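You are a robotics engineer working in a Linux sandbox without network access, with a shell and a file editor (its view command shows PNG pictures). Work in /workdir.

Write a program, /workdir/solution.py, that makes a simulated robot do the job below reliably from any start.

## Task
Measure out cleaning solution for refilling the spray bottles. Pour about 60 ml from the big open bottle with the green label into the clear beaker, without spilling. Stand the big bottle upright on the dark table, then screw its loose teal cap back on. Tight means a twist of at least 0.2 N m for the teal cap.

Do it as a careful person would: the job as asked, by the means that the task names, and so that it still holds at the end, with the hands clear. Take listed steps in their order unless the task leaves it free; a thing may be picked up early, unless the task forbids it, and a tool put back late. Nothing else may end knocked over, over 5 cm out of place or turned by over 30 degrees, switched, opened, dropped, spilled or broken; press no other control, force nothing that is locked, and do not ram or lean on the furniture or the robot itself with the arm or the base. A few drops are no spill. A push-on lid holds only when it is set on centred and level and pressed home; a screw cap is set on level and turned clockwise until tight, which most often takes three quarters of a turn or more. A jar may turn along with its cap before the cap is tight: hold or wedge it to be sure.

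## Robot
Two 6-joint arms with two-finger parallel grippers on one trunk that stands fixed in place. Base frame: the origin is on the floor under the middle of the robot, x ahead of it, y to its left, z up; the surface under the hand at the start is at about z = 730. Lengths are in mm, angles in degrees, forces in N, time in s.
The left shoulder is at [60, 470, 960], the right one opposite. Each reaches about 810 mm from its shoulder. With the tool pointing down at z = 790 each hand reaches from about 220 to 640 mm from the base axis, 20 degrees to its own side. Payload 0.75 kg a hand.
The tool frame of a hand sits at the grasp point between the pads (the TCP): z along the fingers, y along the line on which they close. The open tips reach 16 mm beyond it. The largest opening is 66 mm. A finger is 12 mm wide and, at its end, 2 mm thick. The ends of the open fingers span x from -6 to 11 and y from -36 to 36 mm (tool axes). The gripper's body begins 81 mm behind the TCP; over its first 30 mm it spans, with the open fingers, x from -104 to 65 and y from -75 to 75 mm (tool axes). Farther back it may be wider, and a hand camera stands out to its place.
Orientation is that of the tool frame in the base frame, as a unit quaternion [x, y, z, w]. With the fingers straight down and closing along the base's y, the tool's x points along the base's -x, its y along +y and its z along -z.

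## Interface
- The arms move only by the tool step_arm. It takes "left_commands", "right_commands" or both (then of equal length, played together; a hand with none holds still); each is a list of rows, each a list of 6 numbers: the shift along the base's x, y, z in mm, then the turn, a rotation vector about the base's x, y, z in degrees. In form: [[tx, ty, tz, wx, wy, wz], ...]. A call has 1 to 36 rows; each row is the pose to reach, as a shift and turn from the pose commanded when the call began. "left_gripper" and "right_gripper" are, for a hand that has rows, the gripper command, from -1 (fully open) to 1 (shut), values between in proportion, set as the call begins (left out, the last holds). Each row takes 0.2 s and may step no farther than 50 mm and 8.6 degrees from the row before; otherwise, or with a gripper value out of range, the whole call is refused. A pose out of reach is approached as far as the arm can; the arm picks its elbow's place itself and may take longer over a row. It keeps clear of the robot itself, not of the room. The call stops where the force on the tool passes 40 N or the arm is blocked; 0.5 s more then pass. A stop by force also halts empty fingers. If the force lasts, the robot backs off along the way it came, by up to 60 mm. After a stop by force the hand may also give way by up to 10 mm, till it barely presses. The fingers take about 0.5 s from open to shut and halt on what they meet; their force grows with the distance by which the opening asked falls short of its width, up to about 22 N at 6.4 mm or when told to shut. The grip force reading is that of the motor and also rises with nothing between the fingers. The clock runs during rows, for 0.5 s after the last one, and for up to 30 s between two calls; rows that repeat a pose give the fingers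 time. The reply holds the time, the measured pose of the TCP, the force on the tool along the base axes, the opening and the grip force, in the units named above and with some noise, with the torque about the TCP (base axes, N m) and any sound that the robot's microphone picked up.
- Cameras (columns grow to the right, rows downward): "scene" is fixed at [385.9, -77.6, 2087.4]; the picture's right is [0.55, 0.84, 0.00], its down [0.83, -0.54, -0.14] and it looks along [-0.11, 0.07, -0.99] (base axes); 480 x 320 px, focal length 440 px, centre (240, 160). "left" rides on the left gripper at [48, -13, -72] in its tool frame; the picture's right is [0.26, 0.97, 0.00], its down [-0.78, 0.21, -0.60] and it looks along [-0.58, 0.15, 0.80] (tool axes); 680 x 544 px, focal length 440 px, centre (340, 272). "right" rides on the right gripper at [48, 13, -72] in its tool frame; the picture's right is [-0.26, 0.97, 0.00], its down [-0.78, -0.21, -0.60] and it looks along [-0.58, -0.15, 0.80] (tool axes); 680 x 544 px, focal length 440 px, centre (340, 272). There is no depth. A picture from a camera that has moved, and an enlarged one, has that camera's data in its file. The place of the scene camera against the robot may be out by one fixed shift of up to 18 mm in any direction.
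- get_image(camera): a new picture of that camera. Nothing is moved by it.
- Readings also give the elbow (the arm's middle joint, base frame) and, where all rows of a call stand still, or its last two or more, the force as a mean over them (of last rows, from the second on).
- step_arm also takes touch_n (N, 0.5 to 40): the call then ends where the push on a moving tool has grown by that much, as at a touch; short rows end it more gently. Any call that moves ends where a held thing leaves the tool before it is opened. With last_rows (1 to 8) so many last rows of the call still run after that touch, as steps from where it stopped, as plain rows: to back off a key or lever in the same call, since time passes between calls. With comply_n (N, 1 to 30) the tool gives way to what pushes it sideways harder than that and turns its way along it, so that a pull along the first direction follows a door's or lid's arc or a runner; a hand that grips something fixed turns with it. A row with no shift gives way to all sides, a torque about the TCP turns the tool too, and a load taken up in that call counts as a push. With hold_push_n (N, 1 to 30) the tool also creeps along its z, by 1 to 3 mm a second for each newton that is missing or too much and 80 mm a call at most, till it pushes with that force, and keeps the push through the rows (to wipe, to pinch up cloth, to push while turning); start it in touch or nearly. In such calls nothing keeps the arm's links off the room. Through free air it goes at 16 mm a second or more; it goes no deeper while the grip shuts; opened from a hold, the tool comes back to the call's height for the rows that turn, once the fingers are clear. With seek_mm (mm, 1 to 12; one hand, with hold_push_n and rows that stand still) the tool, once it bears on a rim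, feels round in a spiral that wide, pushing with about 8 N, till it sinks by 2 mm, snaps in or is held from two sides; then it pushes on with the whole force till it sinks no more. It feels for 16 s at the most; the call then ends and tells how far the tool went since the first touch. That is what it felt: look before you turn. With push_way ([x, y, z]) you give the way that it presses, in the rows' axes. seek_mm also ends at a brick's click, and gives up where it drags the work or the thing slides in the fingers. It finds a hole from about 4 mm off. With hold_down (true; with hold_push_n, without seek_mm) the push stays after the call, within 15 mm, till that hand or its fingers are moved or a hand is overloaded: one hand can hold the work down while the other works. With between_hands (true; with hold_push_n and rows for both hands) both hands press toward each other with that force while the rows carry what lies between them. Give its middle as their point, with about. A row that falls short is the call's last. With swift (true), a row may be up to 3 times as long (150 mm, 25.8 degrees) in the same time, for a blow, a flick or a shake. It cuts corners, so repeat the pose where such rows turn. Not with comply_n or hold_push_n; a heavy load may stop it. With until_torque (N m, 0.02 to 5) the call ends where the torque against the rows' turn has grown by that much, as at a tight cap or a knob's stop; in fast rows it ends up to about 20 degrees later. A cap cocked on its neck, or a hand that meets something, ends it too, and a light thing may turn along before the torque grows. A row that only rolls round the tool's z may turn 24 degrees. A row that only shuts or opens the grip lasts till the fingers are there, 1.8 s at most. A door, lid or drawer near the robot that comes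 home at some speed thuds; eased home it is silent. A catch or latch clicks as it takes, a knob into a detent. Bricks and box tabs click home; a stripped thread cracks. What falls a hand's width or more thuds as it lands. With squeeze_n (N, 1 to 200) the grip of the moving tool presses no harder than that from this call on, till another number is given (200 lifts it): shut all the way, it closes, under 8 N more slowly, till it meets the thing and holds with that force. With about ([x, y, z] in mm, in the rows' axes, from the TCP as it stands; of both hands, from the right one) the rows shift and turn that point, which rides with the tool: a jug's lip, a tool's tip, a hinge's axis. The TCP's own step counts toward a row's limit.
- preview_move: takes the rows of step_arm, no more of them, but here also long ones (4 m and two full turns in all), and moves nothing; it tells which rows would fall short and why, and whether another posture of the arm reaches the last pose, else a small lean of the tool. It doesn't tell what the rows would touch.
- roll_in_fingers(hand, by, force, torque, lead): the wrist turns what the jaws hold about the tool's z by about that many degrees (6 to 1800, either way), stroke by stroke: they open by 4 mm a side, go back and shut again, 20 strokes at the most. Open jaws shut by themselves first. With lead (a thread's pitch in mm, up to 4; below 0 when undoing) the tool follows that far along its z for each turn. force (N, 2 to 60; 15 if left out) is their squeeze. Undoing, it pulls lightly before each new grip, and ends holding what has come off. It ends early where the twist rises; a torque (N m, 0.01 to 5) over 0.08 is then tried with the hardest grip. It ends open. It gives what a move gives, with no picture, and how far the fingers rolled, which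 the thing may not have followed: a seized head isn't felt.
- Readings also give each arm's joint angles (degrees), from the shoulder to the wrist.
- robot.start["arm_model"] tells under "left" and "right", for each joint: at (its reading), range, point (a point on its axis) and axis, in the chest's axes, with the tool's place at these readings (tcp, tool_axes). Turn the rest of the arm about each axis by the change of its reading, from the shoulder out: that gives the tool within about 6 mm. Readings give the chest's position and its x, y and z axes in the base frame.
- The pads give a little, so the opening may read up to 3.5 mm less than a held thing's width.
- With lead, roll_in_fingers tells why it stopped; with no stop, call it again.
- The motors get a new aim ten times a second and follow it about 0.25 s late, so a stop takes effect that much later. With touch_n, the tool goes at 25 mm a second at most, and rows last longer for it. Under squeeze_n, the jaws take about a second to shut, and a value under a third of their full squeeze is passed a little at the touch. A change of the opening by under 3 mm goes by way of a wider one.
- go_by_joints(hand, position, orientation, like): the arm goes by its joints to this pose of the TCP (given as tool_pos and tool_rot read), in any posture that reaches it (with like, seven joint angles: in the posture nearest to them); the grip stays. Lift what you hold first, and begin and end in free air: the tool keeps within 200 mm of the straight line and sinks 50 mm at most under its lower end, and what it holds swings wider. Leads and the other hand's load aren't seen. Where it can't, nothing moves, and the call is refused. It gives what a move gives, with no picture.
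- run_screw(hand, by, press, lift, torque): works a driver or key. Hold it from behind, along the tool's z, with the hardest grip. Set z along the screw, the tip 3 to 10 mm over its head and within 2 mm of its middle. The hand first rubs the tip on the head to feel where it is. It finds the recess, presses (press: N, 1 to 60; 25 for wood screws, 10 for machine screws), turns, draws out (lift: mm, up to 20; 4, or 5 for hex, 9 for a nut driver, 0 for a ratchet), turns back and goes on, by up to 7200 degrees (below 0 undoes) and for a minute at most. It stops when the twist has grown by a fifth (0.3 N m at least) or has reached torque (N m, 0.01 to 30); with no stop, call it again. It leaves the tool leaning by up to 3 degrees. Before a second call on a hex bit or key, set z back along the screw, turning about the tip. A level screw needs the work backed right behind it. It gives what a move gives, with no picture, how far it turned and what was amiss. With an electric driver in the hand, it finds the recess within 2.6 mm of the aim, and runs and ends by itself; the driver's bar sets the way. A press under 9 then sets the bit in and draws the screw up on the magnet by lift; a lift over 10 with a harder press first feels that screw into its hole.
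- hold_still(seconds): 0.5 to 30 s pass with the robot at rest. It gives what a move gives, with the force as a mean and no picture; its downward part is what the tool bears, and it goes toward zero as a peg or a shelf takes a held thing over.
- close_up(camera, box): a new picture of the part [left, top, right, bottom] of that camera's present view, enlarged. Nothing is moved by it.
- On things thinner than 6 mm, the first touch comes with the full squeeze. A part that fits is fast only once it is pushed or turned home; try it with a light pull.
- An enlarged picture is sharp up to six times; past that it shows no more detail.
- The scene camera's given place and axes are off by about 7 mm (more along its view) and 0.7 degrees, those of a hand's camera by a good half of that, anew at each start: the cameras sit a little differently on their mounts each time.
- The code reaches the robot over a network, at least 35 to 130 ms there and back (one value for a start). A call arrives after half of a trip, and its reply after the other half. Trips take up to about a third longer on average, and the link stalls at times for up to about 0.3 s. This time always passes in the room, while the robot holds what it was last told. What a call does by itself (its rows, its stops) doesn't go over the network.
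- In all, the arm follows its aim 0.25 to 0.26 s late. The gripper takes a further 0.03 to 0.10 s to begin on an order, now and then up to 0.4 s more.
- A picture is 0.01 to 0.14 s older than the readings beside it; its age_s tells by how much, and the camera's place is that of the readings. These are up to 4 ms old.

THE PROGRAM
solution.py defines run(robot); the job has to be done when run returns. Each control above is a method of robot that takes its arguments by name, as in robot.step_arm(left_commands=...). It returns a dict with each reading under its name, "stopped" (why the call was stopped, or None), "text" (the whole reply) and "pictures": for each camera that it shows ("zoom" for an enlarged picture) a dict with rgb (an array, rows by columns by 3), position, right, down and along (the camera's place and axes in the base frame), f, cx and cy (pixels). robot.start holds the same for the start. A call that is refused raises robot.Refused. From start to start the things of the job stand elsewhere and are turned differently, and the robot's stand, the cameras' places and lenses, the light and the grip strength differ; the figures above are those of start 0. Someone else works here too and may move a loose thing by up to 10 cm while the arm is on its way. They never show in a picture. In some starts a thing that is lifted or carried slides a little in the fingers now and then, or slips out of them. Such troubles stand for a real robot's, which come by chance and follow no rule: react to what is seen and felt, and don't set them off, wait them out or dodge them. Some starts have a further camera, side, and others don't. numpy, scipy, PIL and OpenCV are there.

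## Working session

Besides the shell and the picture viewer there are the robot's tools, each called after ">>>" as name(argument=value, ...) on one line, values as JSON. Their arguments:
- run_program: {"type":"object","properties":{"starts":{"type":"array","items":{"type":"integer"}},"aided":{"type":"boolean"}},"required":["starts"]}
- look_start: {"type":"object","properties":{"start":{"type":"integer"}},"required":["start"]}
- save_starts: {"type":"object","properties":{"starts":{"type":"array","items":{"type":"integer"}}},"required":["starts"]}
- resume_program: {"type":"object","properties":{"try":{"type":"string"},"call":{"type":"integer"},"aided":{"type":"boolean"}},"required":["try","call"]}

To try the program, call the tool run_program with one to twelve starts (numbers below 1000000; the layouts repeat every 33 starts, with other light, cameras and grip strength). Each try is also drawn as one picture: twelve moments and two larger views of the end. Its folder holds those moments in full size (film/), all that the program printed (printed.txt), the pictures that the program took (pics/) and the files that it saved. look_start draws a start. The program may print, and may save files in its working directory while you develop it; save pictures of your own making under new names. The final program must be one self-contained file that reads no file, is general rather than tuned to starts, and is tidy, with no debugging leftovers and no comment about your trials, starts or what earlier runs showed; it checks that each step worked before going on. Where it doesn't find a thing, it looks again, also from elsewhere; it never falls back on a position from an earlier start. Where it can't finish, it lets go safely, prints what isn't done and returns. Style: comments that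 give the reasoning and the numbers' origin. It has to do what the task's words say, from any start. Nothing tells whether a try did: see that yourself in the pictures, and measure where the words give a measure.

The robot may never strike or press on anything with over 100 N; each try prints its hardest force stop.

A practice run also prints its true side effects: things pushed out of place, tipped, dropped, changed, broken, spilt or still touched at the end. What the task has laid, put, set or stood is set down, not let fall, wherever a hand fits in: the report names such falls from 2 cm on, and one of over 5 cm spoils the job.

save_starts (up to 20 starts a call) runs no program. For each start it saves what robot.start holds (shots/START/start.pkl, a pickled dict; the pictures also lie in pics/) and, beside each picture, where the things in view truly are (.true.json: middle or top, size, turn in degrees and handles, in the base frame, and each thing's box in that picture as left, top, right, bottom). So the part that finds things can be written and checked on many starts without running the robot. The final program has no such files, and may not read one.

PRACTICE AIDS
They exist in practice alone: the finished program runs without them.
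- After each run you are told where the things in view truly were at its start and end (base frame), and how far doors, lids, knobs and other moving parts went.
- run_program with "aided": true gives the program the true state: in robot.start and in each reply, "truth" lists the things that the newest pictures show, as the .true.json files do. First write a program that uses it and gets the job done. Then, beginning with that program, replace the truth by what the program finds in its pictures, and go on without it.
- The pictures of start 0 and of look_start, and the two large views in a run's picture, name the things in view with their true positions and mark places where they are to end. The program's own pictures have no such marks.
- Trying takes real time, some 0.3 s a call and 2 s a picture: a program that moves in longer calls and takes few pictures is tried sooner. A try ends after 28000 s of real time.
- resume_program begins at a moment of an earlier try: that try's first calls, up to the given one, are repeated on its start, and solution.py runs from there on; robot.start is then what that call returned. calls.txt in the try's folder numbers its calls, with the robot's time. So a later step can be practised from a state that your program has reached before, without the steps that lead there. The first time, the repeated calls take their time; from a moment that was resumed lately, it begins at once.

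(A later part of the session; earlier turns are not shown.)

```bash
cd /workdir; cat src/60_table.py src/70_grasps.py
```

```text
# ---------------------------------------------------------------- the table and the room on it

TALL, LOW = 125.0, 35.0        # what is taken for the height of other things: spray bottles, and flat things
NEEDED, AMPLE = 8.0, 30.0      # room (mm): the least that covers the errors, and more than which is no better
SURE = 0.3                     # of a thing's outline, edges bear out 0.5 or more if it is there, else 0.3 at most


class Table:
    """Where the things of the job stand, and what else is in the way."""

    def __init__(self, body, survey):
        self.body = body
        self.places, self.doubts, self.tab = {}, {}, 0.0
        allowed, own = IN_REACH, np.zeros(PLAN_SHAPE, bool)
        # The least scores lie midway between those of the thing itself and of anything else.
        for shape, find, least in ((BOTTLE, survey.bottle, 0.55), (CAP, survey.cap, 0.45), (BEAKER, survey.beaker, 0.35)):
            place, score = find(allowed)
            if score < least:
                raise Failure("the %s wasn't found" % shape.name)
            self.places[shape] = place
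            allowed = allowed & ~near(place, shape.radius + 10)
            own |= near(place, shape.radius + 20)
        top, occupied, tall = survey.ground()
        self.to_edge = distances(~top)
        # What is under 12 mm wide is a fringe of the job's own things, or glare.
        self.clutter = [(height, distances(broad(plan & ~own, 4))) for height, plan in ((TALL, tall), (LOW, occupied & top))]
        self.check(self.places, 10)
        self.find_tab(survey.views)

    def clearance(self, points, radii=0.0, without=()):
        """The least gap between some balls and the robot's plate or what stands on the table."""
        heights = points[:, 2] - TABLE_Z
        gaps = [np.maximum(points[:, 0] - PLATE_X, points[:, 2] - PLATE_TOP)]
        gaps += [np.maximum(sample(plan, plan_pixels(points)), heights - top) for top, plan in self.clutter]
        for shape, place in self.places.items():
            if shape not in without:
                radius = shape.radius + self.doubts.get(shape, 0)
                gaps.append(np.maximum(np.linalg.norm((points - place)[:, :2], axis=1) - radius, heights - shape.height))
        return (np.min(gaps, 0) - radii).min()

    def rooms(self, arm, poses, posture, without=(), load=None, other=None):
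        """The room of an arm, step by step on the straight lines through these poses. The load is
        given as points in the tool frame, the other arm as balls."""
        angles = posture
        for position, axes in poses[:1] + [pose for ends in zip(poses, poses[1:]) for pose in line(*ends, 40, 20)]:
            before, angles = angles, arm.solve(position, axes, angles)
            if angles is None or (before is not posture and np.abs(angles - before).max() > 90):
                yield -np.inf
                return
            points, radii = arm.solid(angles)
            yield min(arm.ease(angles, load is not None), self.clearance(points, radii, without))
            yield 2.5 * (points[len(FINGER_ENDS):, 2].min() - TABLE_Z)       # heights are known best
            if load is not None:
                yield self.clearance(position + load @ axes.T, 0, without)
            if other is not None:
                yield (cdist(points, other[0]) - radii[:, None] - other[1]).min() - 15       # both may be off

    def standing_room(self, shape):
        """The room round a thing at its place, from the table's edge too."""
        edge = sample(self.to_edge, plan_pixels(self.places[shape])[None])[0] - shape.radius
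        return min(edge, self.clearance(self.places[shape] + shape.mesh(), 0, [shape]))

    def imagine(self, shape, place):
        """The table as it would be with this thing at that place."""
        table = copy(self)
        table.places = {**self.places, shape: place}
        return table

    def locate(self, shape, views, foot, reach, part=None):
        """A thing's foot, by its outline or a part of that in these views."""
        found, support = fit_outline(views, part or shape, foot, reach)
        note("locate", shape.name, len(self.body.robot.log) - 1, found - foot, support)
        if support < SURE:
            self.doubts[shape] = 100.0             # as far as someone may have moved it
            raise Failure("the %s isn't where it was" % shape.name)
        return found

    def scene_view(self, point, radius):
        """The scene camera's close-up, with what the arms hide marked."""
        view = self.body.look(point, radius)
        mask = np.zeros(view.hidden.shape, np.uint8)
        for arm in self.body.arms.values():
            points, radii = arm.solid(arm.angles())
            sizes = (radii + 16) * view.f / ((points - view.position) @ view.axes[2])
            for pixel, size in zip(view.project(points), sizes):
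                cv2.circle(mask, (int(pixel[0]), int(pixel[1])), int(size), 1, -1)
        view.hidden = mask > 0
        return view

    def check(self, shapes, reach=8):
        """See with the scene camera that these things are still at their places, unless something hides them."""
        for shape in shapes:
            foot = self.places[shape]
            middle = foot + UP * shape.height / 2
            view = self.scene_view(middle, shape.radius + shape.height / 4 + reach)
            sight = middle + unit(view.position - middle) * np.arange(shape.radius + 30, 400, 10)[:, None]
            shown = view.shows(view.project(shape.outline(view, foot, np.eye(3))[0])).mean()
            note("seen", shape.name, shown, self.clearance(sight, 0, [shape]))
            if shown > 0.4 and self.clearance(sight, 0, [shape]) > 0:
                self.places[shape] = self.locate(shape, [view], foot, (reach, reach, 0))

    def check_standing(self):
        """Check all things that no hand holds, and that aren't known to have gone."""
        held = [arm.grasp.shape for arm in self.body.arms.values() if arm.grasp]
        self.check([shape for shape in self.places if shape not in held and shape not in self.doubts])

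    def find_tab(self, views=()):
        """In the view that shows the cap largest from above, which is mostly the scene camera's close-up."""
        cap = self.places[CAP]
        views = [view for view in views if view.shows(view.project(cap + CAP.mesh()), 8).all()]
        view = max([self.scene_view(cap + 12 * UP, 25)] + views,
                   key=lambda view: view.f * (view.position - cap)[2] / np.linalg.norm(view.position - cap) ** 2)
        self.tab = tab_bearing(view, fit_outline([view], CAP, cap, (5, 5, 0))[0])


def distances(mask):
    """For each spot of the plan, the distance to the mask in mm."""
    return np.minimum(cv2.distanceTransform((~mask).view(np.uint8), cv2.DIST_L2, 5) * PLAN_MM, 1000)


def choose(options, rooms, enough=NEEDED):
    """Of the options (cost, choice), the choice whose least room less its cost is greatest, and that
    room; no choice if none has enough room."""
    best, best_room, best_score = None, -np.inf, -np.inf
    for cost, choice in sorted(options, key=lambda option: option[0]):
        least, needed = AMPLE, max(enough, best_score + cost + 2)
        if least < needed:
            break
        for room in rooms(choice):
            least = min(least, room)
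            if least < needed:
                break
        else:
            best, best_room, best_score = choice, least, least - cost
    return best, best_room


# ---------------------------------------------------------------- taking things and putting them down

class Grasp:
    """A way for an arm to hold a thing. Its poses are given for the place of the thing's foot."""

    def __init__(self, arm, shape, axes):
        self.arm, self.shape, self.axes = arm, shape, axes

    def turned(self, degrees):
        """The same hold on the thing, turned with it about the vertical."""
        return type(self)(self.arm, self.shape, turn(UP * degrees) @ self.axes)

    def load(self):
        """The thing as points in the tool frame."""
        return (self.shape.mesh() - self.pose(np.zeros(3))[0]) @ self.axes

    def solid(self, table):
        return self.arm.solid(self.arm.solve(*self.pose(table.places[self.shape]), self.posture))

    def way(self, table, start, end, enough=NEEDED):
        """Poses up, across and down with the thing: as low as there is room, in case it slips. The
        greater heights clear the spray bottles and the big bottle."""
        options = []
        for lift in (20, 55, 145, 180):
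            z = max(self.pose(above(end[0], lift))[0][2], start[0][2], end[0][2])
            options.append((lift / 15, [start] + [(np.append(p[:2], z), axes) for p, axes in (start, end)] + [end]))
        return choose(options, lambda way: table.rooms(self.arm, way, self.posture, [self.shape], self.load()), enough)

    def plan_setting(self, table, start, then):
        """The turned hold in which the thing is brought from a pose to its place on the table then."""
        foot = then.places[self.shape]
        swing = bearing(foot - self.arm.shoulder) - bearing(start[0] - self.arm.shoulder)

        def rooms(grasp):
            yield from grasp.rooms(then)
            yield grasp.way(table, start, grasp.pose(foot))[1]

        return choose([(abs(off) / 10, self.turned(swing + off)) for off in range(-90, 91, 15)], rooms)

    def close(self):
        self.arm.grasp = self
        width = self.arm.set_grip(1)
        note("close", self.shape.name, width)
        if not self.widths[0] < width < self.widths[1]:
            raise Failure("the %s hand got no proper hold of the %s" % (self.arm.hand, self.shape.name))

    def holds(self):
        return self.arm.read("width") > 15             # the narrowest hold, on the bottle's neck, reads 20

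    def check_hold(self):
        if not self.holds():
            raise Failure("the %s has slipped out of the %s hand" % (self.shape.name, self.arm.hand))

    def check_load(self):
        self.check_hold()

    def carry(self, table, end):
        """Carry the thing to a pose, stopping on the way to see that it sits in the fingers as it did,
        and that the other things have stayed put."""
        self.check_load()
        # The arm is never quite where it was planned to be; the way need be no freer than its ends.
        ends = [self.arm.pose(), end]
        enough = min(min(table.rooms(self.arm, [pose], self.posture, [self.shape], self.load())) for pose in ends)
        way, _ = self.way(table, *ends, min(enough, NEEDED) - 3)
        if way is None:
            raise Failure("there is no free way for the %s" % self.shape.name)
        slid = self.arm.slid
        for pose in way[1:]:
            now = self.arm.pose()
            if np.linalg.norm(pose[0] - now[0]) > 5:
                table.check_standing()
                # Lifts are checked more often: a thing that has slipped shouldn't be taken high.
                for stage in line(now, pose, 40 if pose[0][2] > now[0][2] + 10 else 120, 90):
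                    self.arm.move(*stage, step=15)     # 75 mm a second: the liquid hardly sloshes
                    self.check_load()
                    if self.arm.slid > slid + 18:      # the way leaves about that much room below
                        raise Failure("the %s has slid by %.0f mm in the fingers" % (self.shape.name, self.arm.slid))

    def put(self, table, foot):
        self.carry(table, self.pose(foot + 18 * UP))
        self.lower(table, foot)

    def lower(self, table, foot):
        """Set the thing down from just above its place, and let go once the table bears it."""
        if not self.arm.press(*self.pose(foot - self.arm.slid * UP), 6):
            raise Failure("the %s found no footing" % self.shape.name)
        note("put", self.arm.pose()[0] - self.pose(foot)[0])
        table.places[self.shape] = foot
        self.release()
        table.check([self.shape], 20)

    def release(self):
        self.arm.relax()
        self.arm.set_grip(-1)
        self.arm.grasp, self.arm.slid = None, 0.0
        withdraw(self.arm)


def withdraw(arm):
    """Take the open hand straight up and out of the way; a steep one goes back along its fingers."""
    position, axes = arm.pose()
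    out = -axes[:, 2] if axes[2, 2] < -0.75 else UP
    height = position[2] - TABLE_Z
    if height < 200:
        arm.shift(out / out[2] * (200 - height), step=12)
    if height < 250:
        arm.shift(60 * UP + 30 * heading(bearing(arm.shoulder - position)))
    park(arm)


class SideGrasp(Grasp):
    """The bottle held by its body, the fingers nearly level. They come down on either side of it:
    their gap is 66 mm at the tips but 71 mm farther back, and the bottle is 64 mm wide."""

    posture, widths = SIDEWAYS, (53, 63)           # the opening reads 58 to 60 on the bottle
    # At this height and pitch the camera clears the table by 12 mm, and the stalk stays under a
    # hand that turns the cap.
    HEIGHT, PITCH = 78.0, 8.0
    DEPTH = 8.0                # the bottle's axis lies this far behind the TCP, mid-way along the pads
    BACK = 12.0                # from where it pours; upright there, it would be only 10 mm from the beaker
    # The looks on the way: distance back, height, and how far off the bottle may then be. The camera
    # looks upward, so it must be this low; the first look is from beyond where the bottle could be moved to.
    LOOKS = [(140, 172, 5), (60, 160, 6), (0, 145, 4)]
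    OFFSETS = range(-60, 61, 10)       # of the fingers' bearing from that of the arm

    def pose(self, foot, back=0.0, height=HEIGHT):
        return foot + (height + self.arm.slid) * UP + (self.DEPTH - back) * heading(bearing(self.axes[:, 2])), self.axes

    def check_load(self):
        """The opening doesn't tell how high the fingers are on the bottle, but their camera sees the
        label's top edge. Where it doesn't, the outline tells, if less well; at 70 mm the fingers are at the neck."""
        self.check_hold()
        view, (position, axes) = self.arm.look(), self.arm.pose()
        frame = axes @ self.axes.T
        foot = position - frame @ (self.pose(np.zeros(3))[0] - self.arm.slid * UP)
        top = label_top(view, fit_outline([view], BOTTLE, foot, (10, 10, 0), frame)[0], frame)
        if top is not None:
            self.arm.slid = LABEL_TOP - top
        else:
            fits = [fit_outline([view], BOTTLE, foot - slid * frame[:, 2], (7, 7, 6), frame) for slid in range(0, 71, 10)]
            self.arm.slid = (foot - max(fits, key=lambda fit: fit[1])[0]) @ frame[:, 2]
        note("slide", len(self.arm.body.robot.log) - 1, self.arm.slid, top)

    def right(self):
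        """Turn the bottle upright, drawing it back from the beaker on the way."""
        arm = self.arm
        if abs(roll_of(arm)) > 50:
            arm.roll(45 * np.sign(roll_of(arm)) - roll_of(arm), 5)
            arm.shift(-(self.BACK + arm.slid) * heading(bearing(arm.pose()[1] @ self.axes[2])), step=5)
        arm.roll(-roll_of(arm), 5)

    def hover(self, foot):
        return self.pose(foot, self.LOOKS[0][0], 280)

    def rooms(self, table):
        foot = table.places[BOTTLE]
        yield from table.rooms(self.arm, [self.pose(foot), self.pose(foot, 0, 220)], SIDEWAYS, [BOTTLE], self.load())
        looks = [self.hover(foot)] + [self.pose(foot, *look[:2]) for look in self.LOOKS]
        yield from table.rooms(self.arm, looks, SIDEWAYS, [BOTTLE])

    @classmethod
    def options(cls, arm, foot):
        """Straight from the shoulder is best, since the wrist then needn't bend sideways."""
        return [(abs(off) / 4, cls(arm, BOTTLE, tool_axes(bearing(foot - arm.shoulder) + off, cls.PITCH)))
                for off in cls.OFFSETS]

    @classmethod
    def plan(cls, table, arms, enough=NEEDED):
        options = [option for arm in arms for option in cls.options(arm, table.places[BOTTLE])]
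        return choose(options, lambda grasp: grasp.rooms(table), enough)

    def take(self, table):
        arm, foot = self.arm, table.places[BOTTLE]
        arm.jump(*self.hover(foot), SIDEWAYS)
        for back, height, reach in self.LOOKS:
            table.check([shape for shape in table.places if shape is not BOTTLE or back > 100])
            arm.move(*self.pose(foot, back, height))
            foot = table.locate(BOTTLE, [arm.look()], foot, (reach,) * 3)
        arm.move(*self.pose(foot, 0, 135), step=5)     # the fingers are still beside the narrower shoulder
        arm.centre(self.pose(foot, 0, arm.pose()[0][2] - foot[2])[0])
        note("over", (self.pose(foot, 0, 135)[0] - arm.pose()[0]) @ self.axes)
        arm.move(self.pose(foot)[0] - self.axes[:, 1] * ((self.pose(foot)[0] - arm.pose()[0]) @ self.axes[:, 1]), step=7)
        note("down", (self.pose(foot)[0] - arm.pose()[0]) @ self.axes)
        if np.linalg.norm(arm.pose()[0] - self.pose(foot)[0]) > 8:
            raise Failure("the fingers didn't get down round the bottle")
        self.close()


class Hold(SideGrasp):
    """The same hold on a bottle that stays on the table; unloaded, the arm may stretch farther."""

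    OFFSETS = sorted({*SideGrasp.OFFSETS, *range(-24, 25, 3)})     # it has to pass between the plate and the beaker

    def load(self):
        return None


class Pinch(Grasp):
    """The cap, or the bottle by its neck, held from above between the fingertips."""

    posture, widths = OVERHAND, (17, 30)           # the neck is 23 mm wide, the cap 26
    POINT = np.array([1.0, 0, 10])                 # the middle of the pads' ends, in the tool frame
    HEIGHTS = {CAP: 11.0, BOTTLE: 149.0}           # the cap's ribbed skirt; the neck
    LOOKS = [(90, 12), (45, 5), (22, 3)]           # distance back, and how far off the thing may then be
    LEANS = (0, -12, 12, -24, 24, -36, 36)

    def pose(self, foot, back=0.0):
        return foot + self.HEIGHTS[self.shape] * UP - self.axes @ (self.POINT + [0, 0, back]), self.axes

    def hover(self, foot):
        """With the tips well over the tallest thing, the bottle."""
        return self.pose(foot, max(110, (TABLE_Z + 200 - self.pose(foot)[0][2]) / -self.axes[2, 2]))

    def rooms(self, table, other=None):
        foot = table.places[self.shape]
        return table.rooms(self.arm, [self.pose(foot), self.hover(foot)], OVERHAND, [self.shape], other=other)

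    @classmethod
    def options(cls, table, arms, shape, leans=LEANS):
        """Upright is best. A finger on the cap's tab would lift its lid a little, the more so in screwing."""
        options = []
        for yaw in range(0, 360, 15):
            on_tab = np.cos(np.radians(yaw + 90 - table.tab)) ** 2 * (shape is CAP)
            options += [(abs(lean) / 3 + 12 * on_tab, cls(arm, shape, tool_axes(yaw, 90 - lean)))
                        for arm in arms for lean in leans if on_tab < 0.45 or len(leans) > 1]
        return options

    @classmethod
    def plan(cls, table, arms, shape, leans=LEANS, other=None, enough=NEEDED):
        return choose(cls.options(table, arms, shape, leans), lambda pinch: pinch.rooms(table, other), enough)

    def take(self, table):
        arm, foot = self.arm, table.places[self.shape]
        arm.jump(*self.hover(foot), OVERHAND)
        table.check_standing()
        for back, reach in self.LOOKS:
            arm.move(*self.pose(foot, back), step=back / 5)
            foot = table.locate(self.shape, [arm.look()], foot, (reach, reach, 0))
        arm.move(*self.pose(foot), step=4)
        arm.centre(self.pose(foot)[0])
        note("down", (self.pose(foot)[0] - arm.pose()[0]) @ self.axes)
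        if np.linalg.norm(arm.pose()[0] - self.pose(foot)[0]) > 6:
            raise Failure("the fingers didn't get down round the %s" % self.shape.name)
        self.close()


def spots(x, y, reach):
    """Places on the table round an ideal one, each with its cost."""
    shifts = np.mgrid[-reach:reach + 1:25, -reach:reach + 1:25].reshape(2, -1).T
    return [(np.linalg.norm(shift) / 12, above(shift + [x, y], 0)) for shift in shifts if np.linalg.norm(shift) <= reach]


def plan_spot(table, grasp, start, options, rooms):
    """Of these spots, the best to which the thing can be brought from a pose and at which the table
    then has the given rooms; and the hold in which it arrives."""
    def all_rooms(spot):
        then = table.imagine(grasp.shape, spot)
        yield then.standing_room(grasp.shape) - 5
        yield from rooms(then)
        yield grasp.plan_setting(table, start, then)[1]

    spot, _ = choose(options, all_rooms)
    return None if spot is None else (grasp.plan_setting(table, start, table.imagine(grasp.shape, spot))[0], spot)
```

```bash
cd /workdir; cat src/80_pour.py src/85_cap.py
```

```text
# ---------------------------------------------------------------- pouring

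WANTED_ML, SLACK_ML = 60.0, 6.0       # "about" is taken as within a tenth


class Gauge:
    """The free hand's camera on the beaker. Seen from a little above, the far wall is green up to the liquid's level."""

    RADIUS, FLOOR = 32.9, 0.5      # the beaker's inside, by its marks: 25 ml are 7.35 mm apart
    ML_PER_MM = np.pi * RADIUS ** 2 / 1000
    HEIGHTS = np.arange(0, 50, 0.2)
    LEAST_ML = 6.0                 # less doesn't cover the floor

    def __init__(self, table, arm, known_ml):
        self.table, self.arm = table, arm
        self.foot = table.places[BEAKER]
        self.foot = table.locate(BEAKER, [self.look(75)], self.foot, (14, 14, 10))
        self.refit()
        # What shows behind the wall, and its marks, are taken off; what was poured before is not.
        self.empty = self.profile(self.look())
        wet = self.HEIGHTS < (known_ml / self.ML_PER_MM + 5 if known_ml else 0)
        self.empty[wet] = np.median(self.empty[~wet])

    def look(self, radius=60):
        return self.arm.look(self.foot + 45 * UP, radius)

    def refit(self):
        self.foot = self.table.locate(BEAKER, [self.look()], self.foot, (3, 3, 3))

    def profile(self, view):
        away = bearing(self.foot - view.position)
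        wall = self.foot + self.RADIUS * np.array([heading(away + off) for off in range(-50, 51, 4)])
        pixels = view.project(wall + self.HEIGHTS[:, None, None] * UP)
        return np.median(sample(greenness(log_colours(view)), pixels), 1)      # the stream covers few of them

    def read(self):
        """The millilitres in the beaker. The level is where the green falls to half."""
        view = self.look()
        green = self.profile(view) - self.empty
        level = self.HEIGHTS[np.cumsum(green - max(np.percentile(green, 95), 0.15) / 2).argmax()]
        volume = max(level - self.FLOOR, 0) * self.ML_PER_MM
        if volume < self.LEAST_ML:     # there is still time to see that it hasn't been moved or nudged
            self.table.locate(BEAKER, [view], self.foot, (1.4, 1.4, 0))
        return volume


class Pour:
    """The bottle is held beside the beaker and rolled about the fingers' axis, which takes one joint only."""

    # At the usual 84 degrees of tilt, the mouth's middle is this high and this far short of the
    # beaker's. The bottle's shoulder then clears the rim by 10 mm; a full stream passes the rim 15 to
    # 25 mm beyond the lip, and the first dribble falls up to 28 mm behind it.
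    TILT, HEIGHT, SHORT = 84.0, 139.0, 1.5
    # The lower finger's root sweeps past the rim, and would hook it. With the mouth this far to the
    # hand's side it passes at this gap; if the bottle has slid or sits deep, it has to pass above.
    ASIDE, GAP = 8.0, 6.0
    DRY_TILT, LAST_TILT = 62.0, 97.0       # the stream begins near 80 degrees; by 97 most would be out
    FULL_FLOW = 8.5            # ml a second at these steps; a higher reading comes from a wave or the first gush
    LATE_S = 0.7               # from the pictures to the stream's end (measured): their age, the arm's delay, the fall

    def __init__(self, grasp, sense):
        self.grasp, self.arm, self.sense = grasp, grasp.arm, sense
        self.way = heading(bearing(self.axes(self.TILT) @ grasp.axes[2]))      # in which the mouth points
        self.mouth_off = np.zeros(3)       # from where the hold should have it, as seen in aiming
        self.volume = 0.0

    @property
    def mouth(self):
        """In the tool frame."""
        return (BOTTLE.height * UP - self.grasp.pose(np.zeros(3))[0]) @ self.grasp.axes + self.mouth_off

    def axes(self, tilt):
        return self.grasp.axes @ turn([0, 0, self.sense * tilt])

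    def pose(self, beaker, tilt=0.0):
        axes = self.axes(self.TILT)
        tool = self.HEIGHT * UP - self.SHORT * self.way - self.ASIDE * heading(bearing(axes[:, 2])) - axes @ self.mouth
        swept = tool + np.vstack([HAND @ self.axes(angle).T for angle in range(40, 89, 2)])
        lowest = swept[np.hypot(*swept.T[:2]) < BEAKER.radius + self.GAP, 2].min(initial=np.inf)
        return beaker + tool + max(0, BEAKER.height + self.GAP - lowest) * UP, self.axes(tilt)

    def upright(self, beaker):
        """The pose before the pour and after it."""
        position, axes = self.pose(beaker)
        return position - self.grasp.BACK * self.way, axes

    def solid(self, table):
        """The arm and the bottle as balls, upright and tilted."""
        points, radii = [], []
        for tilt in (0, 45, 90):
            position, axes = self.pose(table.places[BEAKER], tilt) if tilt else self.upright(table.places[BEAKER])
            arm_points, arm_radii = self.arm.solid(self.arm.solve(position, axes, SIDEWAYS))
            points += [arm_points, position + self.grasp.load() @ axes.T]
            radii += [arm_radii, np.zeros(len(points[-1]))]
        return np.vstack(points), np.concatenate(radii)

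    def plan_watch(self, table):
        """A hover and a pose from which the other hand's camera sees the beaker from the side. It looks
        35 degrees higher than the fingers point, and should see the liquid from under 30 degrees."""
        arm, beaker, options = self.arm.other, table.places[BEAKER], []
        for off in range(-60, 61, 15):
            yaw = bearing(beaker - arm.shoulder) + off
            for back, height in ((290, 150), (230, 130), (350, 175), (420, 200), (290, 190)):
                position, axes = above(beaker, height) - back * heading(yaw), tool_axes(yaw, 50)
                options.append((abs(off) / 5 + abs(back - 290) / 15 + abs(height - 150) / 10,
                                [(above(position, 260), axes), (position, axes)]))
        pourer = self.solid(table)
        position, axes = self.pose(beaker, self.DRY_TILT)
        hand, mouth = position + HAND @ axes.T, position + axes @ self.mouth

        def rooms(poses):
            camera = poses[1][0] + poses[1][1] @ arm.camera_place
            sight = np.linspace(camera, above(beaker, 15), 20)[:-2]
            yield table.clearance(sight, 0, [BOTTLE, BEAKER])
            # The points of a solid lie so far apart that a line through it may miss them by 15 mm.
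            yield (cdist(sight, pourer[0]) - pourer[1]).min() - 15
            yield cdist(np.linspace(camera, mouth, 20), hand).min() - 15
            yield from table.rooms(arm, poses, OVERHAND, [BOTTLE], other=pourer)

        return choose(options, rooms)

    @classmethod
    def plan(cls, table, arm, start):
        """Tilting towards the other arm is best: that looks into the beaker with the bottle behind it."""
        beaker = table.places[BEAKER]

        def rooms(pour):
            tilting = [pour.pose(beaker, 95), pour.pose(beaker, 45), pour.upright(beaker)]
            yield from table.rooms(arm, tilting, SIDEWAYS, [BOTTLE, BEAKER], pour.grasp.load())
            # Every way ends with a finger's root 15 mm over the rim, which shouldn't decide the choice.
            yield pour.grasp.way(table, start, pour.upright(beaker))[1] + 10
            yield pour.plan_watch(table)[1]

        return choose([(cost + 8 * (sense * arm.shoulder[1] < 0), cls(grasp, sense))
                       for cost, grasp in SideGrasp.options(arm, beaker) for sense in (1, -1)], rooms)

    def tilt(self):
        return self.sense * roll_of(self.arm)

    def tilt_to(self, tilt, step):
        self.arm.roll(self.sense * (tilt - self.tilt()), step)

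    def aim(self, table, gauge):
        """See where the mouth truly is, from above and from the side, and bring it to its place."""
        for within in (4, 5, 7, 9):        # the stream has 10 mm to spare
            position, axes = self.arm.pose()
            mouth, frame = position + axes @ self.mouth, axes @ self.grasp.axes.T
            beaker = table.places[BEAKER]
            side = gauge.arm.look(mouth + gauge.foot - beaker, 65)
            side.position += beaker - gauge.foot               # so that both cameras agree on the beaker
            foot = mouth - BOTTLE.height * frame[:, 2]
            # Where a finger hides it from one camera, the fit could slide along the other's line of sight.
            found, support = fit_outline([table.body.look(mouth, 65), side], HEAD, foot, (20, 20, 20), frame, 16)
            note("mouth", len(table.body.robot.log) - 1, (found - foot) @ axes, support)
            if support < SURE - 0.1:
                raise Failure("the bottle's mouth isn't to be seen")
            self.mouth_off += (found - foot) @ axes
            tilted = axes @ turn([0, 0, self.sense * (self.TILT - self.tilt())])
            error = self.pose(beaker)[0] + self.axes(self.TILT) @ self.mouth - (position + tilted @ self.mouth)
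            note("aim", error)
            if np.linalg.norm(error[:2]) < within and -2 * within < error[2] < within / 2:
                return
            # The loaded shoulder sticks at a small lift, but follows well on the way down.
            self.arm.move(position + error + 25 * UP, axes, step=6)
            self.arm.move(position + error + 2 * UP, axes, step=5)
            self.arm.relax()
        raise Failure("the bottle's mouth doesn't get over the beaker")

    def stream(self, gauge):
        """Tilt on step by step, till what is under way makes up the rest. Under 3 ml a second the
        liquid clings to the bottle and drips beside the beaker, so the stream is kept steady and
        stronger: a degree lets out about 10 ml more, and a step takes about a second."""
        times, volumes, step = [], [], 0.0
        for _ in range(60):
            if self.tilt() > self.LAST_TILT:
                return
            self.arm.roll(self.sense * step)       # even if it is none: pictures don't tell the time
            self.grasp.check_hold()
            self.volume = gauge.read()
            if self.volume < gauge.LEAST_ML:
                step = 1.5
            else:
                # Waves put a reading up to 4 ml off, and three readings span one wave.
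                self.volume = np.mean([self.volume, gauge.read(), gauge.read()])
                times.append(self.arm.body.readings["time_s"])
                volumes.append(self.volume)
                step = 0.0
                if len(times) > 1:
                    flow, volume = np.polyfit(np.array(times[-4:]) - times[-1], volumes[-4:], 1)
                    wait = (WANTED_ML - volume) / np.clip(flow, 1, self.FULL_FLOW) - self.LATE_S
                    note("flow", flow, volume, wait)
                    if wait < times[-1] - times[-2]:
                        return time.sleep(max(wait, 0.0))
                    step = 0.8
            note("pour", len(self.arm.body.robot.log) - 1, self.arm.body.readings["time_s"], self.tilt(), self.volume, step)

    def run(self, table, gauge):
        """Pour, measure at rest, and top up if it is short. The bottle may slide in the fingers at any
        time, so the aim is checked before each stream."""
        self.tilt_to(self.DRY_TILT, 4)
        self.aim(table, gauge)
        tilt = self.DRY_TILT + 9
        self.tilt_to(tilt, 2.5)
        for _ in range(4):
            self.aim(table, gauge)
            self.tilt_to(tilt, 2.5)
            gauge.refit()
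            self.stream(gauge)
            tilt = self.tilt() - 0.5
            self.arm.roll(-self.sense * 16)
            self.arm.call("hold_still", seconds=2)
            gauge.refit()
            self.volume = np.median([gauge.read() for _ in range(3)])
            note("rest", self.volume)
            if self.volume > WANTED_ML - SLACK_ML or tilt + 0.5 > self.LAST_TILT:
                return


def roll_of(arm):
    """How far a hand that points sideways is rolled from level, about its z."""
    x, y, _ = arm.pose()[1][2]
    return np.degrees(np.arctan2(y, -x))


# ---------------------------------------------------------------- capping

NECK_GAP = 50.0                # a held cap this far over the neck leaves the camera a view of it
# Measured: a cap within 1.1 mm of the neck's middle sinks 8.6 mm before the thread, whose pitch is 3 mm, takes it.
PLAY, SINK, THREAD_PITCH = 1.1, 8.6, 3.0
ROLL_LIMIT = 168.0             # of the last joint, with some degrees to spare
# 0.2 N m are asked for. The twist grows by 0.015 N m a degree once the cap is home, and the
# fingers slip at about 0.5. One reading is up to 0.08 off, so it must be higher than a mean of five.
TIGHT_NM, SURELY_NM = 0.34, 0.26


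def turning_rooms(table, turner):
    """For a hand to bring the cap down on the bottle's neck."""
    for gap in (NECK_GAP, -SINK - THREAD_PITCH):
        pose = Pinch(turner, CAP, tool_axes(0, 90)).pose(table.places[BOTTLE] + (BOTTLE.height + gap) * UP)
        yield from table.rooms(turner, [pose], OVERHAND, [BOTTLE, CAP])


def reaches_cap(table, arm, enough=NEEDED):
    pinches = sorted(Pinch.options(table, [arm], CAP), key=lambda option: option[0])
    return any(all(room > enough for room in pinch.rooms(table)) for _, pinch in pinches)


def upright(arm):
    """The tool's axes turned straight down."""
    return tool_axes(bearing(arm.pose()[1][:, 1]) - 90, 90)


def cap_in_hand(arm):
    """The held cap's foot in the tool frame."""
    position, axes = arm.pose()
    expected = Pinch.POINT + [0, 0, Pinch.HEIGHTS[CAP] + 3]       # it slides out more often than in
    foot, support = fit_outline([arm.look()], CAP, position + axes @ expected, (6, 2, 8), axes * [-1, 1, -1])
    note("held", len(arm.body.robot.log) - 1, (foot - position) @ axes - expected, support)
    if support < SURE:
        raise Failure("the cap doesn't sit level in the fingers")
    return (foot - position) @ axes * [1, 0, 1]        # the fingers centre it between them


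def find_neck(table, pinch):
    """Bring the held cap over the neck, and wind the wrist back for screwing. Returns the neck's top,
    seen from two opposite sides, which cancels the errors of the hand's camera."""
    arm, foot = pinch.arm, table.places[BOTTLE]
    arm.move(*Pinch(arm, CAP, upright(arm)).pose(foot + (BOTTLE.height + NECK_GAP) * UP))
    views = []
    for rolled in (10, -ROLL_LIMIT):
        arm.roll(rolled - arm.rolled(), hold=1)
        pinch.check_hold()
        views.append(arm.look(foot + 150 * UP, 26))
        views[-1].hidden |= widen(teal(log_colours(views[-1])), 6)
    return table.locate(BOTTLE, views, foot, (9, 9, 6), NECK) + BOTTLE.height * UP


def seat_cap(pinch, neck, tries):
    """Lower the cap lightly; True once it has sunk over the neck. Slid along the rim it would tip in the
    fingers, so it is lifted and tried again where the neck, after the misses, most likely is."""
    arm = pinch.arm
    places = neck + np.mgrid[-4:4.1:0.25, -4:4.1:0.25, 0:1].reshape(3, -1).T
    odds = np.exp(-np.linalg.norm(places - neck, axis=1) / 0.6)      # the neck is seen to 1.2 mm on average
    for k in range(tries):
        held, axes = cap_in_hand(arm), upright(arm)
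        likeliest = places[((cdist(places, places) < PLAY) @ odds).argmax()]
        # Pressing pushes the hand about a millimetre away from its shoulder.
        on_rim = likeliest + 1.1 * heading(bearing(arm.shoulder - neck)) - axes @ held
        arm.move(on_rim + 14 * UP, axes, step=8)
        arm.move(on_rim + 4 * UP, axes, step=3)
        arm.centre(on_rim)
        note("over neck", k, on_rim - arm.pose()[0])
        arm.press(on_rim, axes, 5)
        note("pressed", arm.pose()[0] - on_rim, "at", (arm.pose()[0] + axes @ held - neck)[:2], "aim", (likeliest - neck)[:2])
        pinch.check_hold()
        if on_rim[2] - arm.pose()[0][2] > 0.6 * SINK:
            return True
        odds[np.hypot(*(places - arm.pose()[0] - axes @ held).T[:2]) < PLAY] /= 20
        arm.move(on_rim + 25 * UP, axes, step=5)
        pinch.check_hold()
    return False


def regrip(pinch, neck):
    """Take the cap anew half a turn back, where the fingers again miss its tab and its hinge."""
    arm = pinch.arm
    arm.relax()
    arm.set_grip(-0.3)
    arm.roll(-180)
    slid = arm.pose()[0][2] - pinch.pose(neck - (SINK + THREAD_PITCH) * UP)[0][2]
    note("slid", slid)
    if slid > 4:
        arm.shift(-slid * UP, step=3)
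    pinch.close()


def screw_cap(pinch, neck):
    """Turn clockwise till the twist has grown enough over that of the free thread. A cap that jams
    within three quarters of a turn is cocked: it is turned back and lifted, and the answer is False."""
    arm, position = pinch.arm, pinch.arm.pose()[0]
    twists, turned, firmness = [], 0.0, 2
    for _ in range(24):
        # Light pressure starts the thread, and the hand follows it down.
        with suppress(Stopped):
            arm.press(position, upright(arm), firmness)
        for _ in range(6):
            free = np.median(twists[:12]) if len(twists) > 3 else 0.1
            step = 5 if twists and twists[-1] > free + 0.06 else 15
            with suppress(Stopped):
                if arm.rolled() + step > ROLL_LIMIT:
                    regrip(pinch, neck)
                arm.roll(step, step=8.1, hold=1)
                turned += step
            twists.append(np.array(arm.read("torque")) @ -arm.pose()[1][:, 2])
            note("turn", turned, twists[-1], arm.pose()[0] - position, arm.read("width"), firmness)
            pinch.check_hold()
            if twists[-1] > free + TIGHT_NM or (len(twists) > 5 and np.mean(twists[-5:]) > free + SURELY_NM):
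                if turned > 270:
                    return True
                arm.roll(-turned)
                arm.shift(30 * UP, step=5)
                return False
        if turned > 270 and min(twists[-4:]) > free + 0.06:
            firmness = min(firmness + 6, 26)       # the bottle turns along: press it harder on the table
    raise Failure("the cap doesn't get tight")
```

```bash
cd /workdir; cat src/90_job.py
```

```text
# ---------------------------------------------------------------- the job

ATTEMPTS = 5
# The room asked for the hand that holds the bottle while the other caps it: in full, tight, or no such hand.
HOLDER_NEEDS = (NEEDED, NEEDED / 2, None)


class Job:
    def __init__(self, robot):
        self.body = Body(robot)
        self.arms = list(self.body.arms.values())
        self.table = None
        self.calibrated = False
        self.volume, self.poured, self.seated, self.tight = 0.0, False, False, False
        self.first_shots = [(arm, arm.angles(), robot.start["pictures"][arm.hand]) for arm in self.arms]

    def survey(self, attempt):
        """Look the table over; each further attempt does so from somewhat other places."""
        aside = 30 * (attempt > 0) * heading(100 * attempt)
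        lookouts = np.array(LOOKOUTS) + np.append(aside, [aside[1] / 2, 0])
        for arm in self.arms:
            park(arm)
        tiles = scene_tiles(self.body)
        shots = [shot for arm in self.arms for shot in tour(arm, lookouts)]
        if not self.calibrated:
            shots = self.first_shots + shots
            calibrate(self.body, tiles, shots)
            self.calibrated = True
        views = [self.body.scene_view(tile) for tile in tiles] + [shot_view(*shot) for shot in shots]
        self.table = Table(self.body, Survey(views))
        note("places", *self.table.places.values(), "tab", self.table.tab)

    def arms_by_cap(self):
        return sorted(self.arms, key=lambda arm: np.linalg.norm(self.table.places[CAP] - arm.shoulder))

    def plan_bottle_spot(self, grasp, start, rooms=lambda table: [], needs=HOLDER_NEEDS):
        """Where to stand the bottle so that it can be capped, best by the hand on the cap's side."""
        table, cap = self.table, self.table.places[CAP]
        for holder_needs, turner in product(needs, self.arms_by_cap()):
            def all_rooms(then):
                yield from turning_rooms(then, turner)
                if holder_needs:
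                    yield Hold.plan(then, [turner.other], holder_needs)[1] + NEEDED - holder_needs
                yield from rooms(then)
                if not reaches_cap(then, turner):
                    yield -np.inf

            # The turning hand has the shorter reach, and needs some 170 mm to fetch the cap with ease.
            options = [(cost + max(0, 170 - np.linalg.norm(spot - cap)) / 3, spot)
                       for cost, spot in spots(330, 70 * np.sign(turner.shoulder[1]), 175)]
            plan = plan_spot(table, grasp, start, options, all_rooms)
            if plan:
                return plan
        return None

    def move_bottle(self, rooms=lambda table: [], needs=HOLDER_NEEDS):
        """Stand the bottle where both hands reach it, by its neck if there is no room beside it; False if
        there is no such place."""
        table = self.table
        for grasp, _ in (SideGrasp.plan(table, self.arms), Pinch.plan(table, self.arms, BOTTLE)):
            plan = grasp and self.plan_bottle_spot(grasp, grasp.pose(table.places[BOTTLE]), rooms, needs)
            if plan:
                note("move bottle", type(grasp).__name__, grasp.arm.hand, plan[1])
                grasp.take(table)
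                plan[0].put(table, plan[1])
                return True
        return False

    def plan_pour(self, table):
        """The grasp and the pour of the hand that has more room for them, and that room."""
        plans = [(None, None, -np.inf)]
        for arm in self.arms:
            grasp, grasp_room = SideGrasp.plan(table, [arm])
            if grasp:
                pour, pour_room = Pour.plan(table, arm, grasp.pose(table.places[BOTTLE]))
                plans.append((grasp, pour, min(grasp_room, pour_room)))
        return max(plans, key=lambda plan: plan[2])

    def measure_out(self):
        table = self.table
        grasp, pour, room = self.plan_pour(table)
        if not pour and self.move_bottle(lambda then: [self.plan_pour(then)[2]]):
            grasp, pour, room = self.plan_pour(table)
        setting = pour and self.plan_bottle_spot(pour.grasp, pour.upright(table.places[BEAKER]))
        if not setting:
            raise Failure("there is no room to pour and to stand the bottle")
        watcher, (hover, lookout) = grasp.arm.other, pour.plan_watch(table)[0]
        note("pour", grasp.arm.hand, pour.sense, room, "spot", setting[1])
        grasp.take(table)
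        grasp.carry(table, pour.upright(table.places[BEAKER]))
        grasp.arm.relax()
        watcher.jump(*hover, OVERHAND)
        table.check_standing()
        watcher.move(*lookout)
        watcher.relax()
        gauge = Gauge(table, watcher, self.volume)
        try:
            pour.run(table, gauge)
        finally:
            self.volume = max(self.volume, pour.volume)
        self.poured = self.volume > WANTED_ML - 8
        grasp.right()
        withdraw(watcher)
        setting[0].put(table, setting[1])
        if not self.poured:
            raise Failure("only %.0f ml came out" % self.volume)

    def turners(self):
        """The hands that can fetch the cap and turn it on the neck, each with the other's hold on the bottle
        or None; the best first. The bottle never stands quite as planned, so less room will do."""
        table = self.table
        pairs = [(arm, Hold.plan(table, [arm.other], 0)[0]) for arm in self.arms_by_cap()
                 if min(turning_rooms(table, arm)) > NEEDED / 2 and reaches_cap(table, arm, NEEDED / 2)]
        return sorted(pairs, key=lambda pair: pair[1] is None)

    def move_cap(self, turner, holder):
        """Lay the cap where the turning hand can take it upright; False if there is no such place."""
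        table = self.table
        pinch, _ = Pinch.plan(table, [turner], CAP, enough=NEEDED / 2)
        plan = pinch and plan_spot(table, pinch, pinch.pose(table.places[CAP]), spots(350, 270 * np.sign(turner.shoulder[1]), 175),
                                   lambda then: [Pinch.plan(then, [turner], CAP, [0], holder)[1]])
        if plan:
            note("move cap", turner.hand, pinch.axes[:, 2], plan[1])
            pinch.take(table)
            plan[0].put(table, plan[1])
            table.find_tab()
        return bool(plan)

    def prepare_capping(self):
        """Move the bottle or the cap till a hand can take the cap upright and turn it on the neck. Unheld,
        the bottle may turn along, so a place where it can be held is sought, if need be where the cap lies."""
        if not any(hold for _, hold in self.turners()) and not self.move_bottle(needs=HOLDER_NEEDS[:2]):
            if self.move_cap(self.arms_by_cap()[0], None):
                self.move_bottle(needs=HOLDER_NEEDS[:2])
        for _ in range(4):
            for turner, hold in self.turners():
                holder = hold and hold.solid(self.table)
                pinch, _ = Pinch.plan(self.table, [turner], CAP, [0], holder)
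                if pinch:
                    return pinch, hold
                if self.move_cap(turner, holder):
                    break
            else:
                if not self.move_bottle():
                    break
        raise Failure("there is no room to cap the bottle")

    def close_bottle(self):
        table = self.table
        pinch, hold = self.prepare_capping()
        note("cap", pinch.arm.hand, bearing(pinch.axes[:, 1]) - 90, "held" if hold else "FREE")
        if hold:
            hold.take(table)
            hold.arm.relax()
        pinch.take(table)
        pinch.arm.move(*pinch.hover(table.places[CAP]), step=15)
        pinch.check_hold()
        pinch.arm.roll(-pinch.arm.rolled())
        for tries in (6, 10, 16):      # ever farther round, each time after a new look at the neck
            neck = find_neck(table, pinch)
            self.seated = seat_cap(pinch, neck, tries)
            self.seated = self.tight = self.seated and screw_cap(pinch, neck)
            if self.tight:
                pinch.release()
                return hold and hold.release()
        raise Failure("the cap doesn't go over the neck")

    def inspect(self):
        """See the bottle standing with its cap on; if it was missed once, as far off as it may have been moved."""
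        table = self.table
        table.check([BOTTLE], 12 + table.doubts.get(BOTTLE, 0))
        table.places[CAP] = table.places[BOTTLE] + (BOTTLE.height - SINK - THREAD_PITCH) * UP
        table.check([CAP])

    def put_away(self, grasp):
        """Set down what a hand holds: straight below, or at a free place nearby, or else where it came from."""
        table, arm, shape = self.table, grasp.arm, grasp.shape
        if shape is CAP and grasp.axes[2, 2] < -0.99:
            arm.shift(max(0, TABLE_Z + 210 - arm.pose()[0][2]) * UP)
            arm.roll(-arm.rolled())
        position, axes = arm.pose()
        grasp = grasp.turned(bearing(axes[:, 1]) - bearing(grasp.axes[:, 1]))
        below = above(position - grasp.pose(np.zeros(3))[0], 0)
        if min(table.imagine(shape, below).standing_room(shape),
               *table.rooms(arm, [(position, axes), grasp.pose(below)], grasp.posture, [shape])) > 0:
            arm.move(*min(grasp.pose(below + 18 * UP), (position, axes), key=lambda pose: pose[0][2]), step=10)
            return grasp.lower(table, below)
        # Lifted a little, it is clear of whatever it was near.
        plan = plan_spot(table, grasp, (position + 100 * UP, axes), spots(*table.places[shape][:2], 250), lambda then: [])
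        if plan is None:
            table.doubts = dict.fromkeys(table.doubts, 0.0)
        grasp, spot = plan or (grasp, table.places[shape])
        grasp.put(table, spot)

    def clear_hand(self, arm):
        grasp = arm.grasp
        if grasp is None:
            return withdraw(arm)
        standing = arm.pose()[0][2] < grasp.pose(above((0, 0), 8))[0][2]
        if standing or not grasp.holds() or (grasp.shape is CAP and self.seated):
            return grasp.release()
        self.put_away(grasp)

    def clear_hands(self):
        """After a mishap: the bottle upright first, then the other hand away, then the bottle down."""
        arms = sorted(self.arms, key=lambda arm: isinstance(arm.grasp, SideGrasp))
        if isinstance(arms[1].grasp, SideGrasp) and abs(roll_of(arms[1])) > 4:
            persist(arms[1].grasp.right)
        return all([persist(lambda: self.clear_hand(arm)) for arm in arms])


def persist(step, tries=4):
    for _ in range(tries):
        try:
            step()
            return True
        except Failure as failure:
            print("While clearing the hands:", failure)
    return False


def run(robot):
    job = Job(robot)
    KEEP["job"] = job
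    for attempt in range(ATTEMPTS):
        try:
            if not job.tight:
                job.survey(attempt)
                if not job.poured:
                    job.measure_out()
                job.close_bottle()
            job.inspect()
            print("Done: %.0f ml are in the beaker, and the bottle stands capped." % job.volume)
            return
        except Failure as failure:
            print("Attempt %d: %s" % (attempt + 1, failure))
            note("FAILURE", len(robot.log) - 1, str(failure))
        if not job.clear_hands():
            print("Not done: a hand found no safe way to let go and withdraw.")
            break
        if job.seated and not job.tight:
            break
    if not job.poured:
        print("Not done: the beaker holds about %.0f ml, not %.0f." % (job.volume, WANTED_ML))
    print("Not done: " + ("the capped bottle isn't seen standing." if job.tight else "the cap isn't screwed on tight."))
```

```bash
cd /workdir; ls runs | tail -30; ls runs/047_start76; cat dev/sm.py; grep -h FAILURE runs/0[34]*/notes.txt | cut -d' ' -f3- | sed 's/[0-9]\+/N/g' | sort | uniq -c | sort -rn | head -20
```

```text
037_start176
038_start198
038_start199
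038_start200
038_start208
038_start210
038_start211
039_start212
039_start213
039_start214
039_start215
039_start216
039_start241
040_start217
040_start218
040_start219
040_start220
040_start221
040_start222
040_start223
041_start224
041_start225
041_start226
041_start227
041_start228
041_start229
041_start230
047_start230
047_start464
047_start76
calls.txt
film
film.png
keep.pkl
log.pkl
notes.txt
pics
printed.txt
solution.py
# compact summary of runs: python3 dev/sm.py RUNPREFIX
import sys,glob,re
for d in sorted(glob.glob(f'/workdir/runs/{sys.argv[1]}*')):
    try: N=open(d+'/notes.txt').read().splitlines()
    except Exception: continue
    out=[]; turns=[]; seat=0; lows={}
    def nums(l): return [float(x) for x in re.findall(r'-?\d+\.?\d*',l)]
    for l in N:
        w=l.split(); k=w[0]
        if k=='pour' and w[1] in('left','right'): out.append('POUR '+w[1][0]+w[2]+' r'+w[3]+' '+''.join(w[5:-1]))
        elif k=='move': out.append(' '.join(w[:4])+str([int(x) for x in nums(l)[-3:-1]]))
        elif k=='rest': out.append('ml '+w[1])
        elif k=='cap': out.append('CAP '+' '.join(w[1:]))
        elif k=='turn': turns.append(nums(l))
        elif k=='pressed': seat+=1
        elif k in('STOP','FAILURE','jump'): out.append(l[:150])
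        elif k=='slid': out.append(l)
        elif k=='mouth': out.append('mouth '+str([round(x) for x in nums(l)[1:4]])+w[-1])
        elif k=='put' and max(map(abs,nums(l)))>4: out.append(l)
        elif k=='held': h=nums(l)[1:]
        elif k=='locate':
            n=nums(l); lows[w[1]]=min(lows.get(w[1],1),n[-1])
            if max(map(abs,n[1:4]))>7: out.append(l)
    if turns: out.append(f'seat x{seat} held{h} turned {turns[-1][0]} tw {[t[1] for t in turns[-5:]]} firm {turns[-1][-1]}')
    print(d.split('start')[-1],'|',' | '.join(out),'| low',lows)
      5 the left hand's views don't agree with the scene camera's
      3 the bottle has slid by N mm in the fingers
      1 there is no room to pour and to stand the bottle
      1 the right hand got no proper hold of the cap
      1 the left arm doesn't get up to [ N. -N.  N.]
      1 the cap doesn't get tight
      1 the bottle's mouth isn't to be seen
      1 the bottle has slipped out of the left hand
      1 the bottle can't be brought within reach
      1 the beaker isn't where it was
```

```bash
cd /workdir; cp -r src dev/src_ctx7_before_cleanup; cat dev/ed.py; cat dev/seat.py | head -30; awk 'length > 120 {print FILENAME": "FNR": "length}' src/*.py; python3 -c "import pyflakes" ; python3 -c "import pycodestyle"; for f in src/*.py; do echo $f $(tail -c 3 $f | xxd -p); done
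```

```text
def sub(p,*pairs):
    p='/workdir/src/'+p; s=open(p).read()
    for a,b in zip(pairs[::2],pairs[1::2]):
        assert s.count(a)==1,(p,a,s.count(a)); s=s.replace(a,b)
    open(p,'w').write(s)
def cut(p,a,b,new):
    p='/workdir/src/'+p; s=open(p).read(); assert s.count(a)==1,(p,a,s.count(a)); i=s.index(a); j=s.index(b,i+1) if b else len(s)
    open(p,'w').write(s[:i]+new+s[j:])
import glob,re,sys,numpy as np
np.set_printoptions(suppress=True,linewidth=200,precision=1)
def vec(s): return np.array([float(x) for x in re.search(r'\[([^\]]*)\]',s).group(1).split()])
def hd(y): return np.array([np.cos(np.radians(y)),np.sin(np.radians(y))])
for d in sorted(glob.glob('runs/0[34]*')):
    if d[5:8]<sys.argv[1]: continue
    try: N=open(d+'/notes.txt').read().split('\n')
    except: continue
    spot=None;hand=None;out=[];turns=[];held=None
    for l in N:
        if l.startswith('pour ') and 'spot' in l: spot=vec(l)
        if l.startswith('move bottle'): spot=vec(l)
        if l.startswith('cap '): hand=l.split()[1]; free='FREE' in l
        if l.startswith('held'): held=vec(l)
        if l.startswith('over neck'): k=int(l.split()[2])
        if l.startswith('pressed') and spot is not None:
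            sh=np.array([60,470 if hand=='left' else -470]); v=sh-spot[:2]; inw=np.degrees(np.arctan2(v[1],v[0]))
            p=vec(l); a=0.75*hd(inw)+np.sqrt(k)*hd(inw+137.5*(k-1)) if " at " not in l else vec(l[l.index(" at "):])-p[:2]
            F=np.array([hd(inw),hd(inw+90)])
            out.append((F@(a+p[:2]),p[2],held,F@p[:2]))
        if l.startswith('turn '): turns.append(F@vec(l)[:2])
    if out:
        t=np.array(turns[:24]) if turns else np.zeros((1,2))
        print(d[5:],hand[0],'F' if free else 'H',' '.join(f"({o[0][0]:.1f},{o[0][1]:.1f}){'*' if o[1]<-5 else ''}" for o in out),'| heldx',out[0][2][0],out[-1][2][0],'y',out[0][2][1],'| turnmean',t.mean(0),'z',out[0][1],out[-1][1])
src/50_finding.py: 4: 130
src/50_finding.py: 53: 126
src/55_outline.py: 35: 123
src/60_table.py: 16: 122
src/60_table.py: 26: 125
src/60_table.py: 38: 121
src/70_grasps.py: 140: 122
src/70_grasps.py: 182: 121
src/70_grasps.py: 250: 121
src/80_pour.py: 7: 121
src/80_pour.py: 195: 124
src/85_cap.py: 70: 126
src/90_job.py: 120: 131
src/90_job.py: 189: 122
src/10_geometry.py
src/15_things.py
src/20_arm.py
src/30_calibration.py
src/40_survey.py
src/50_finding.py
src/55_outline.py
src/60_table.py
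src/70_grasps.py
src/80_pour.py
src/85_cap.py
src/90_job.pyTraceback (most recent call last):
  File "<string>", line 1, in <module>
    import pyflakes
ModuleNotFoundError: No module named 'pyflakes'
Traceback (most recent call last):
  File "<string>", line 1, in <module>
    import pycodestyle
ModuleNotFoundError: No module named 'pycodestyle'
bash: xxd: command not found
bash: xxd: command not found
bash: xxd: command not found
bash: xxd: command not found
bash: xxd: command not found
bash: xxd: command not found
bash: xxd: command not found
bash: xxd: command not found
bash: xxd: command not found
bash: xxd: command not found
bash: xxd: command not found
bash: xxd: command not found
```

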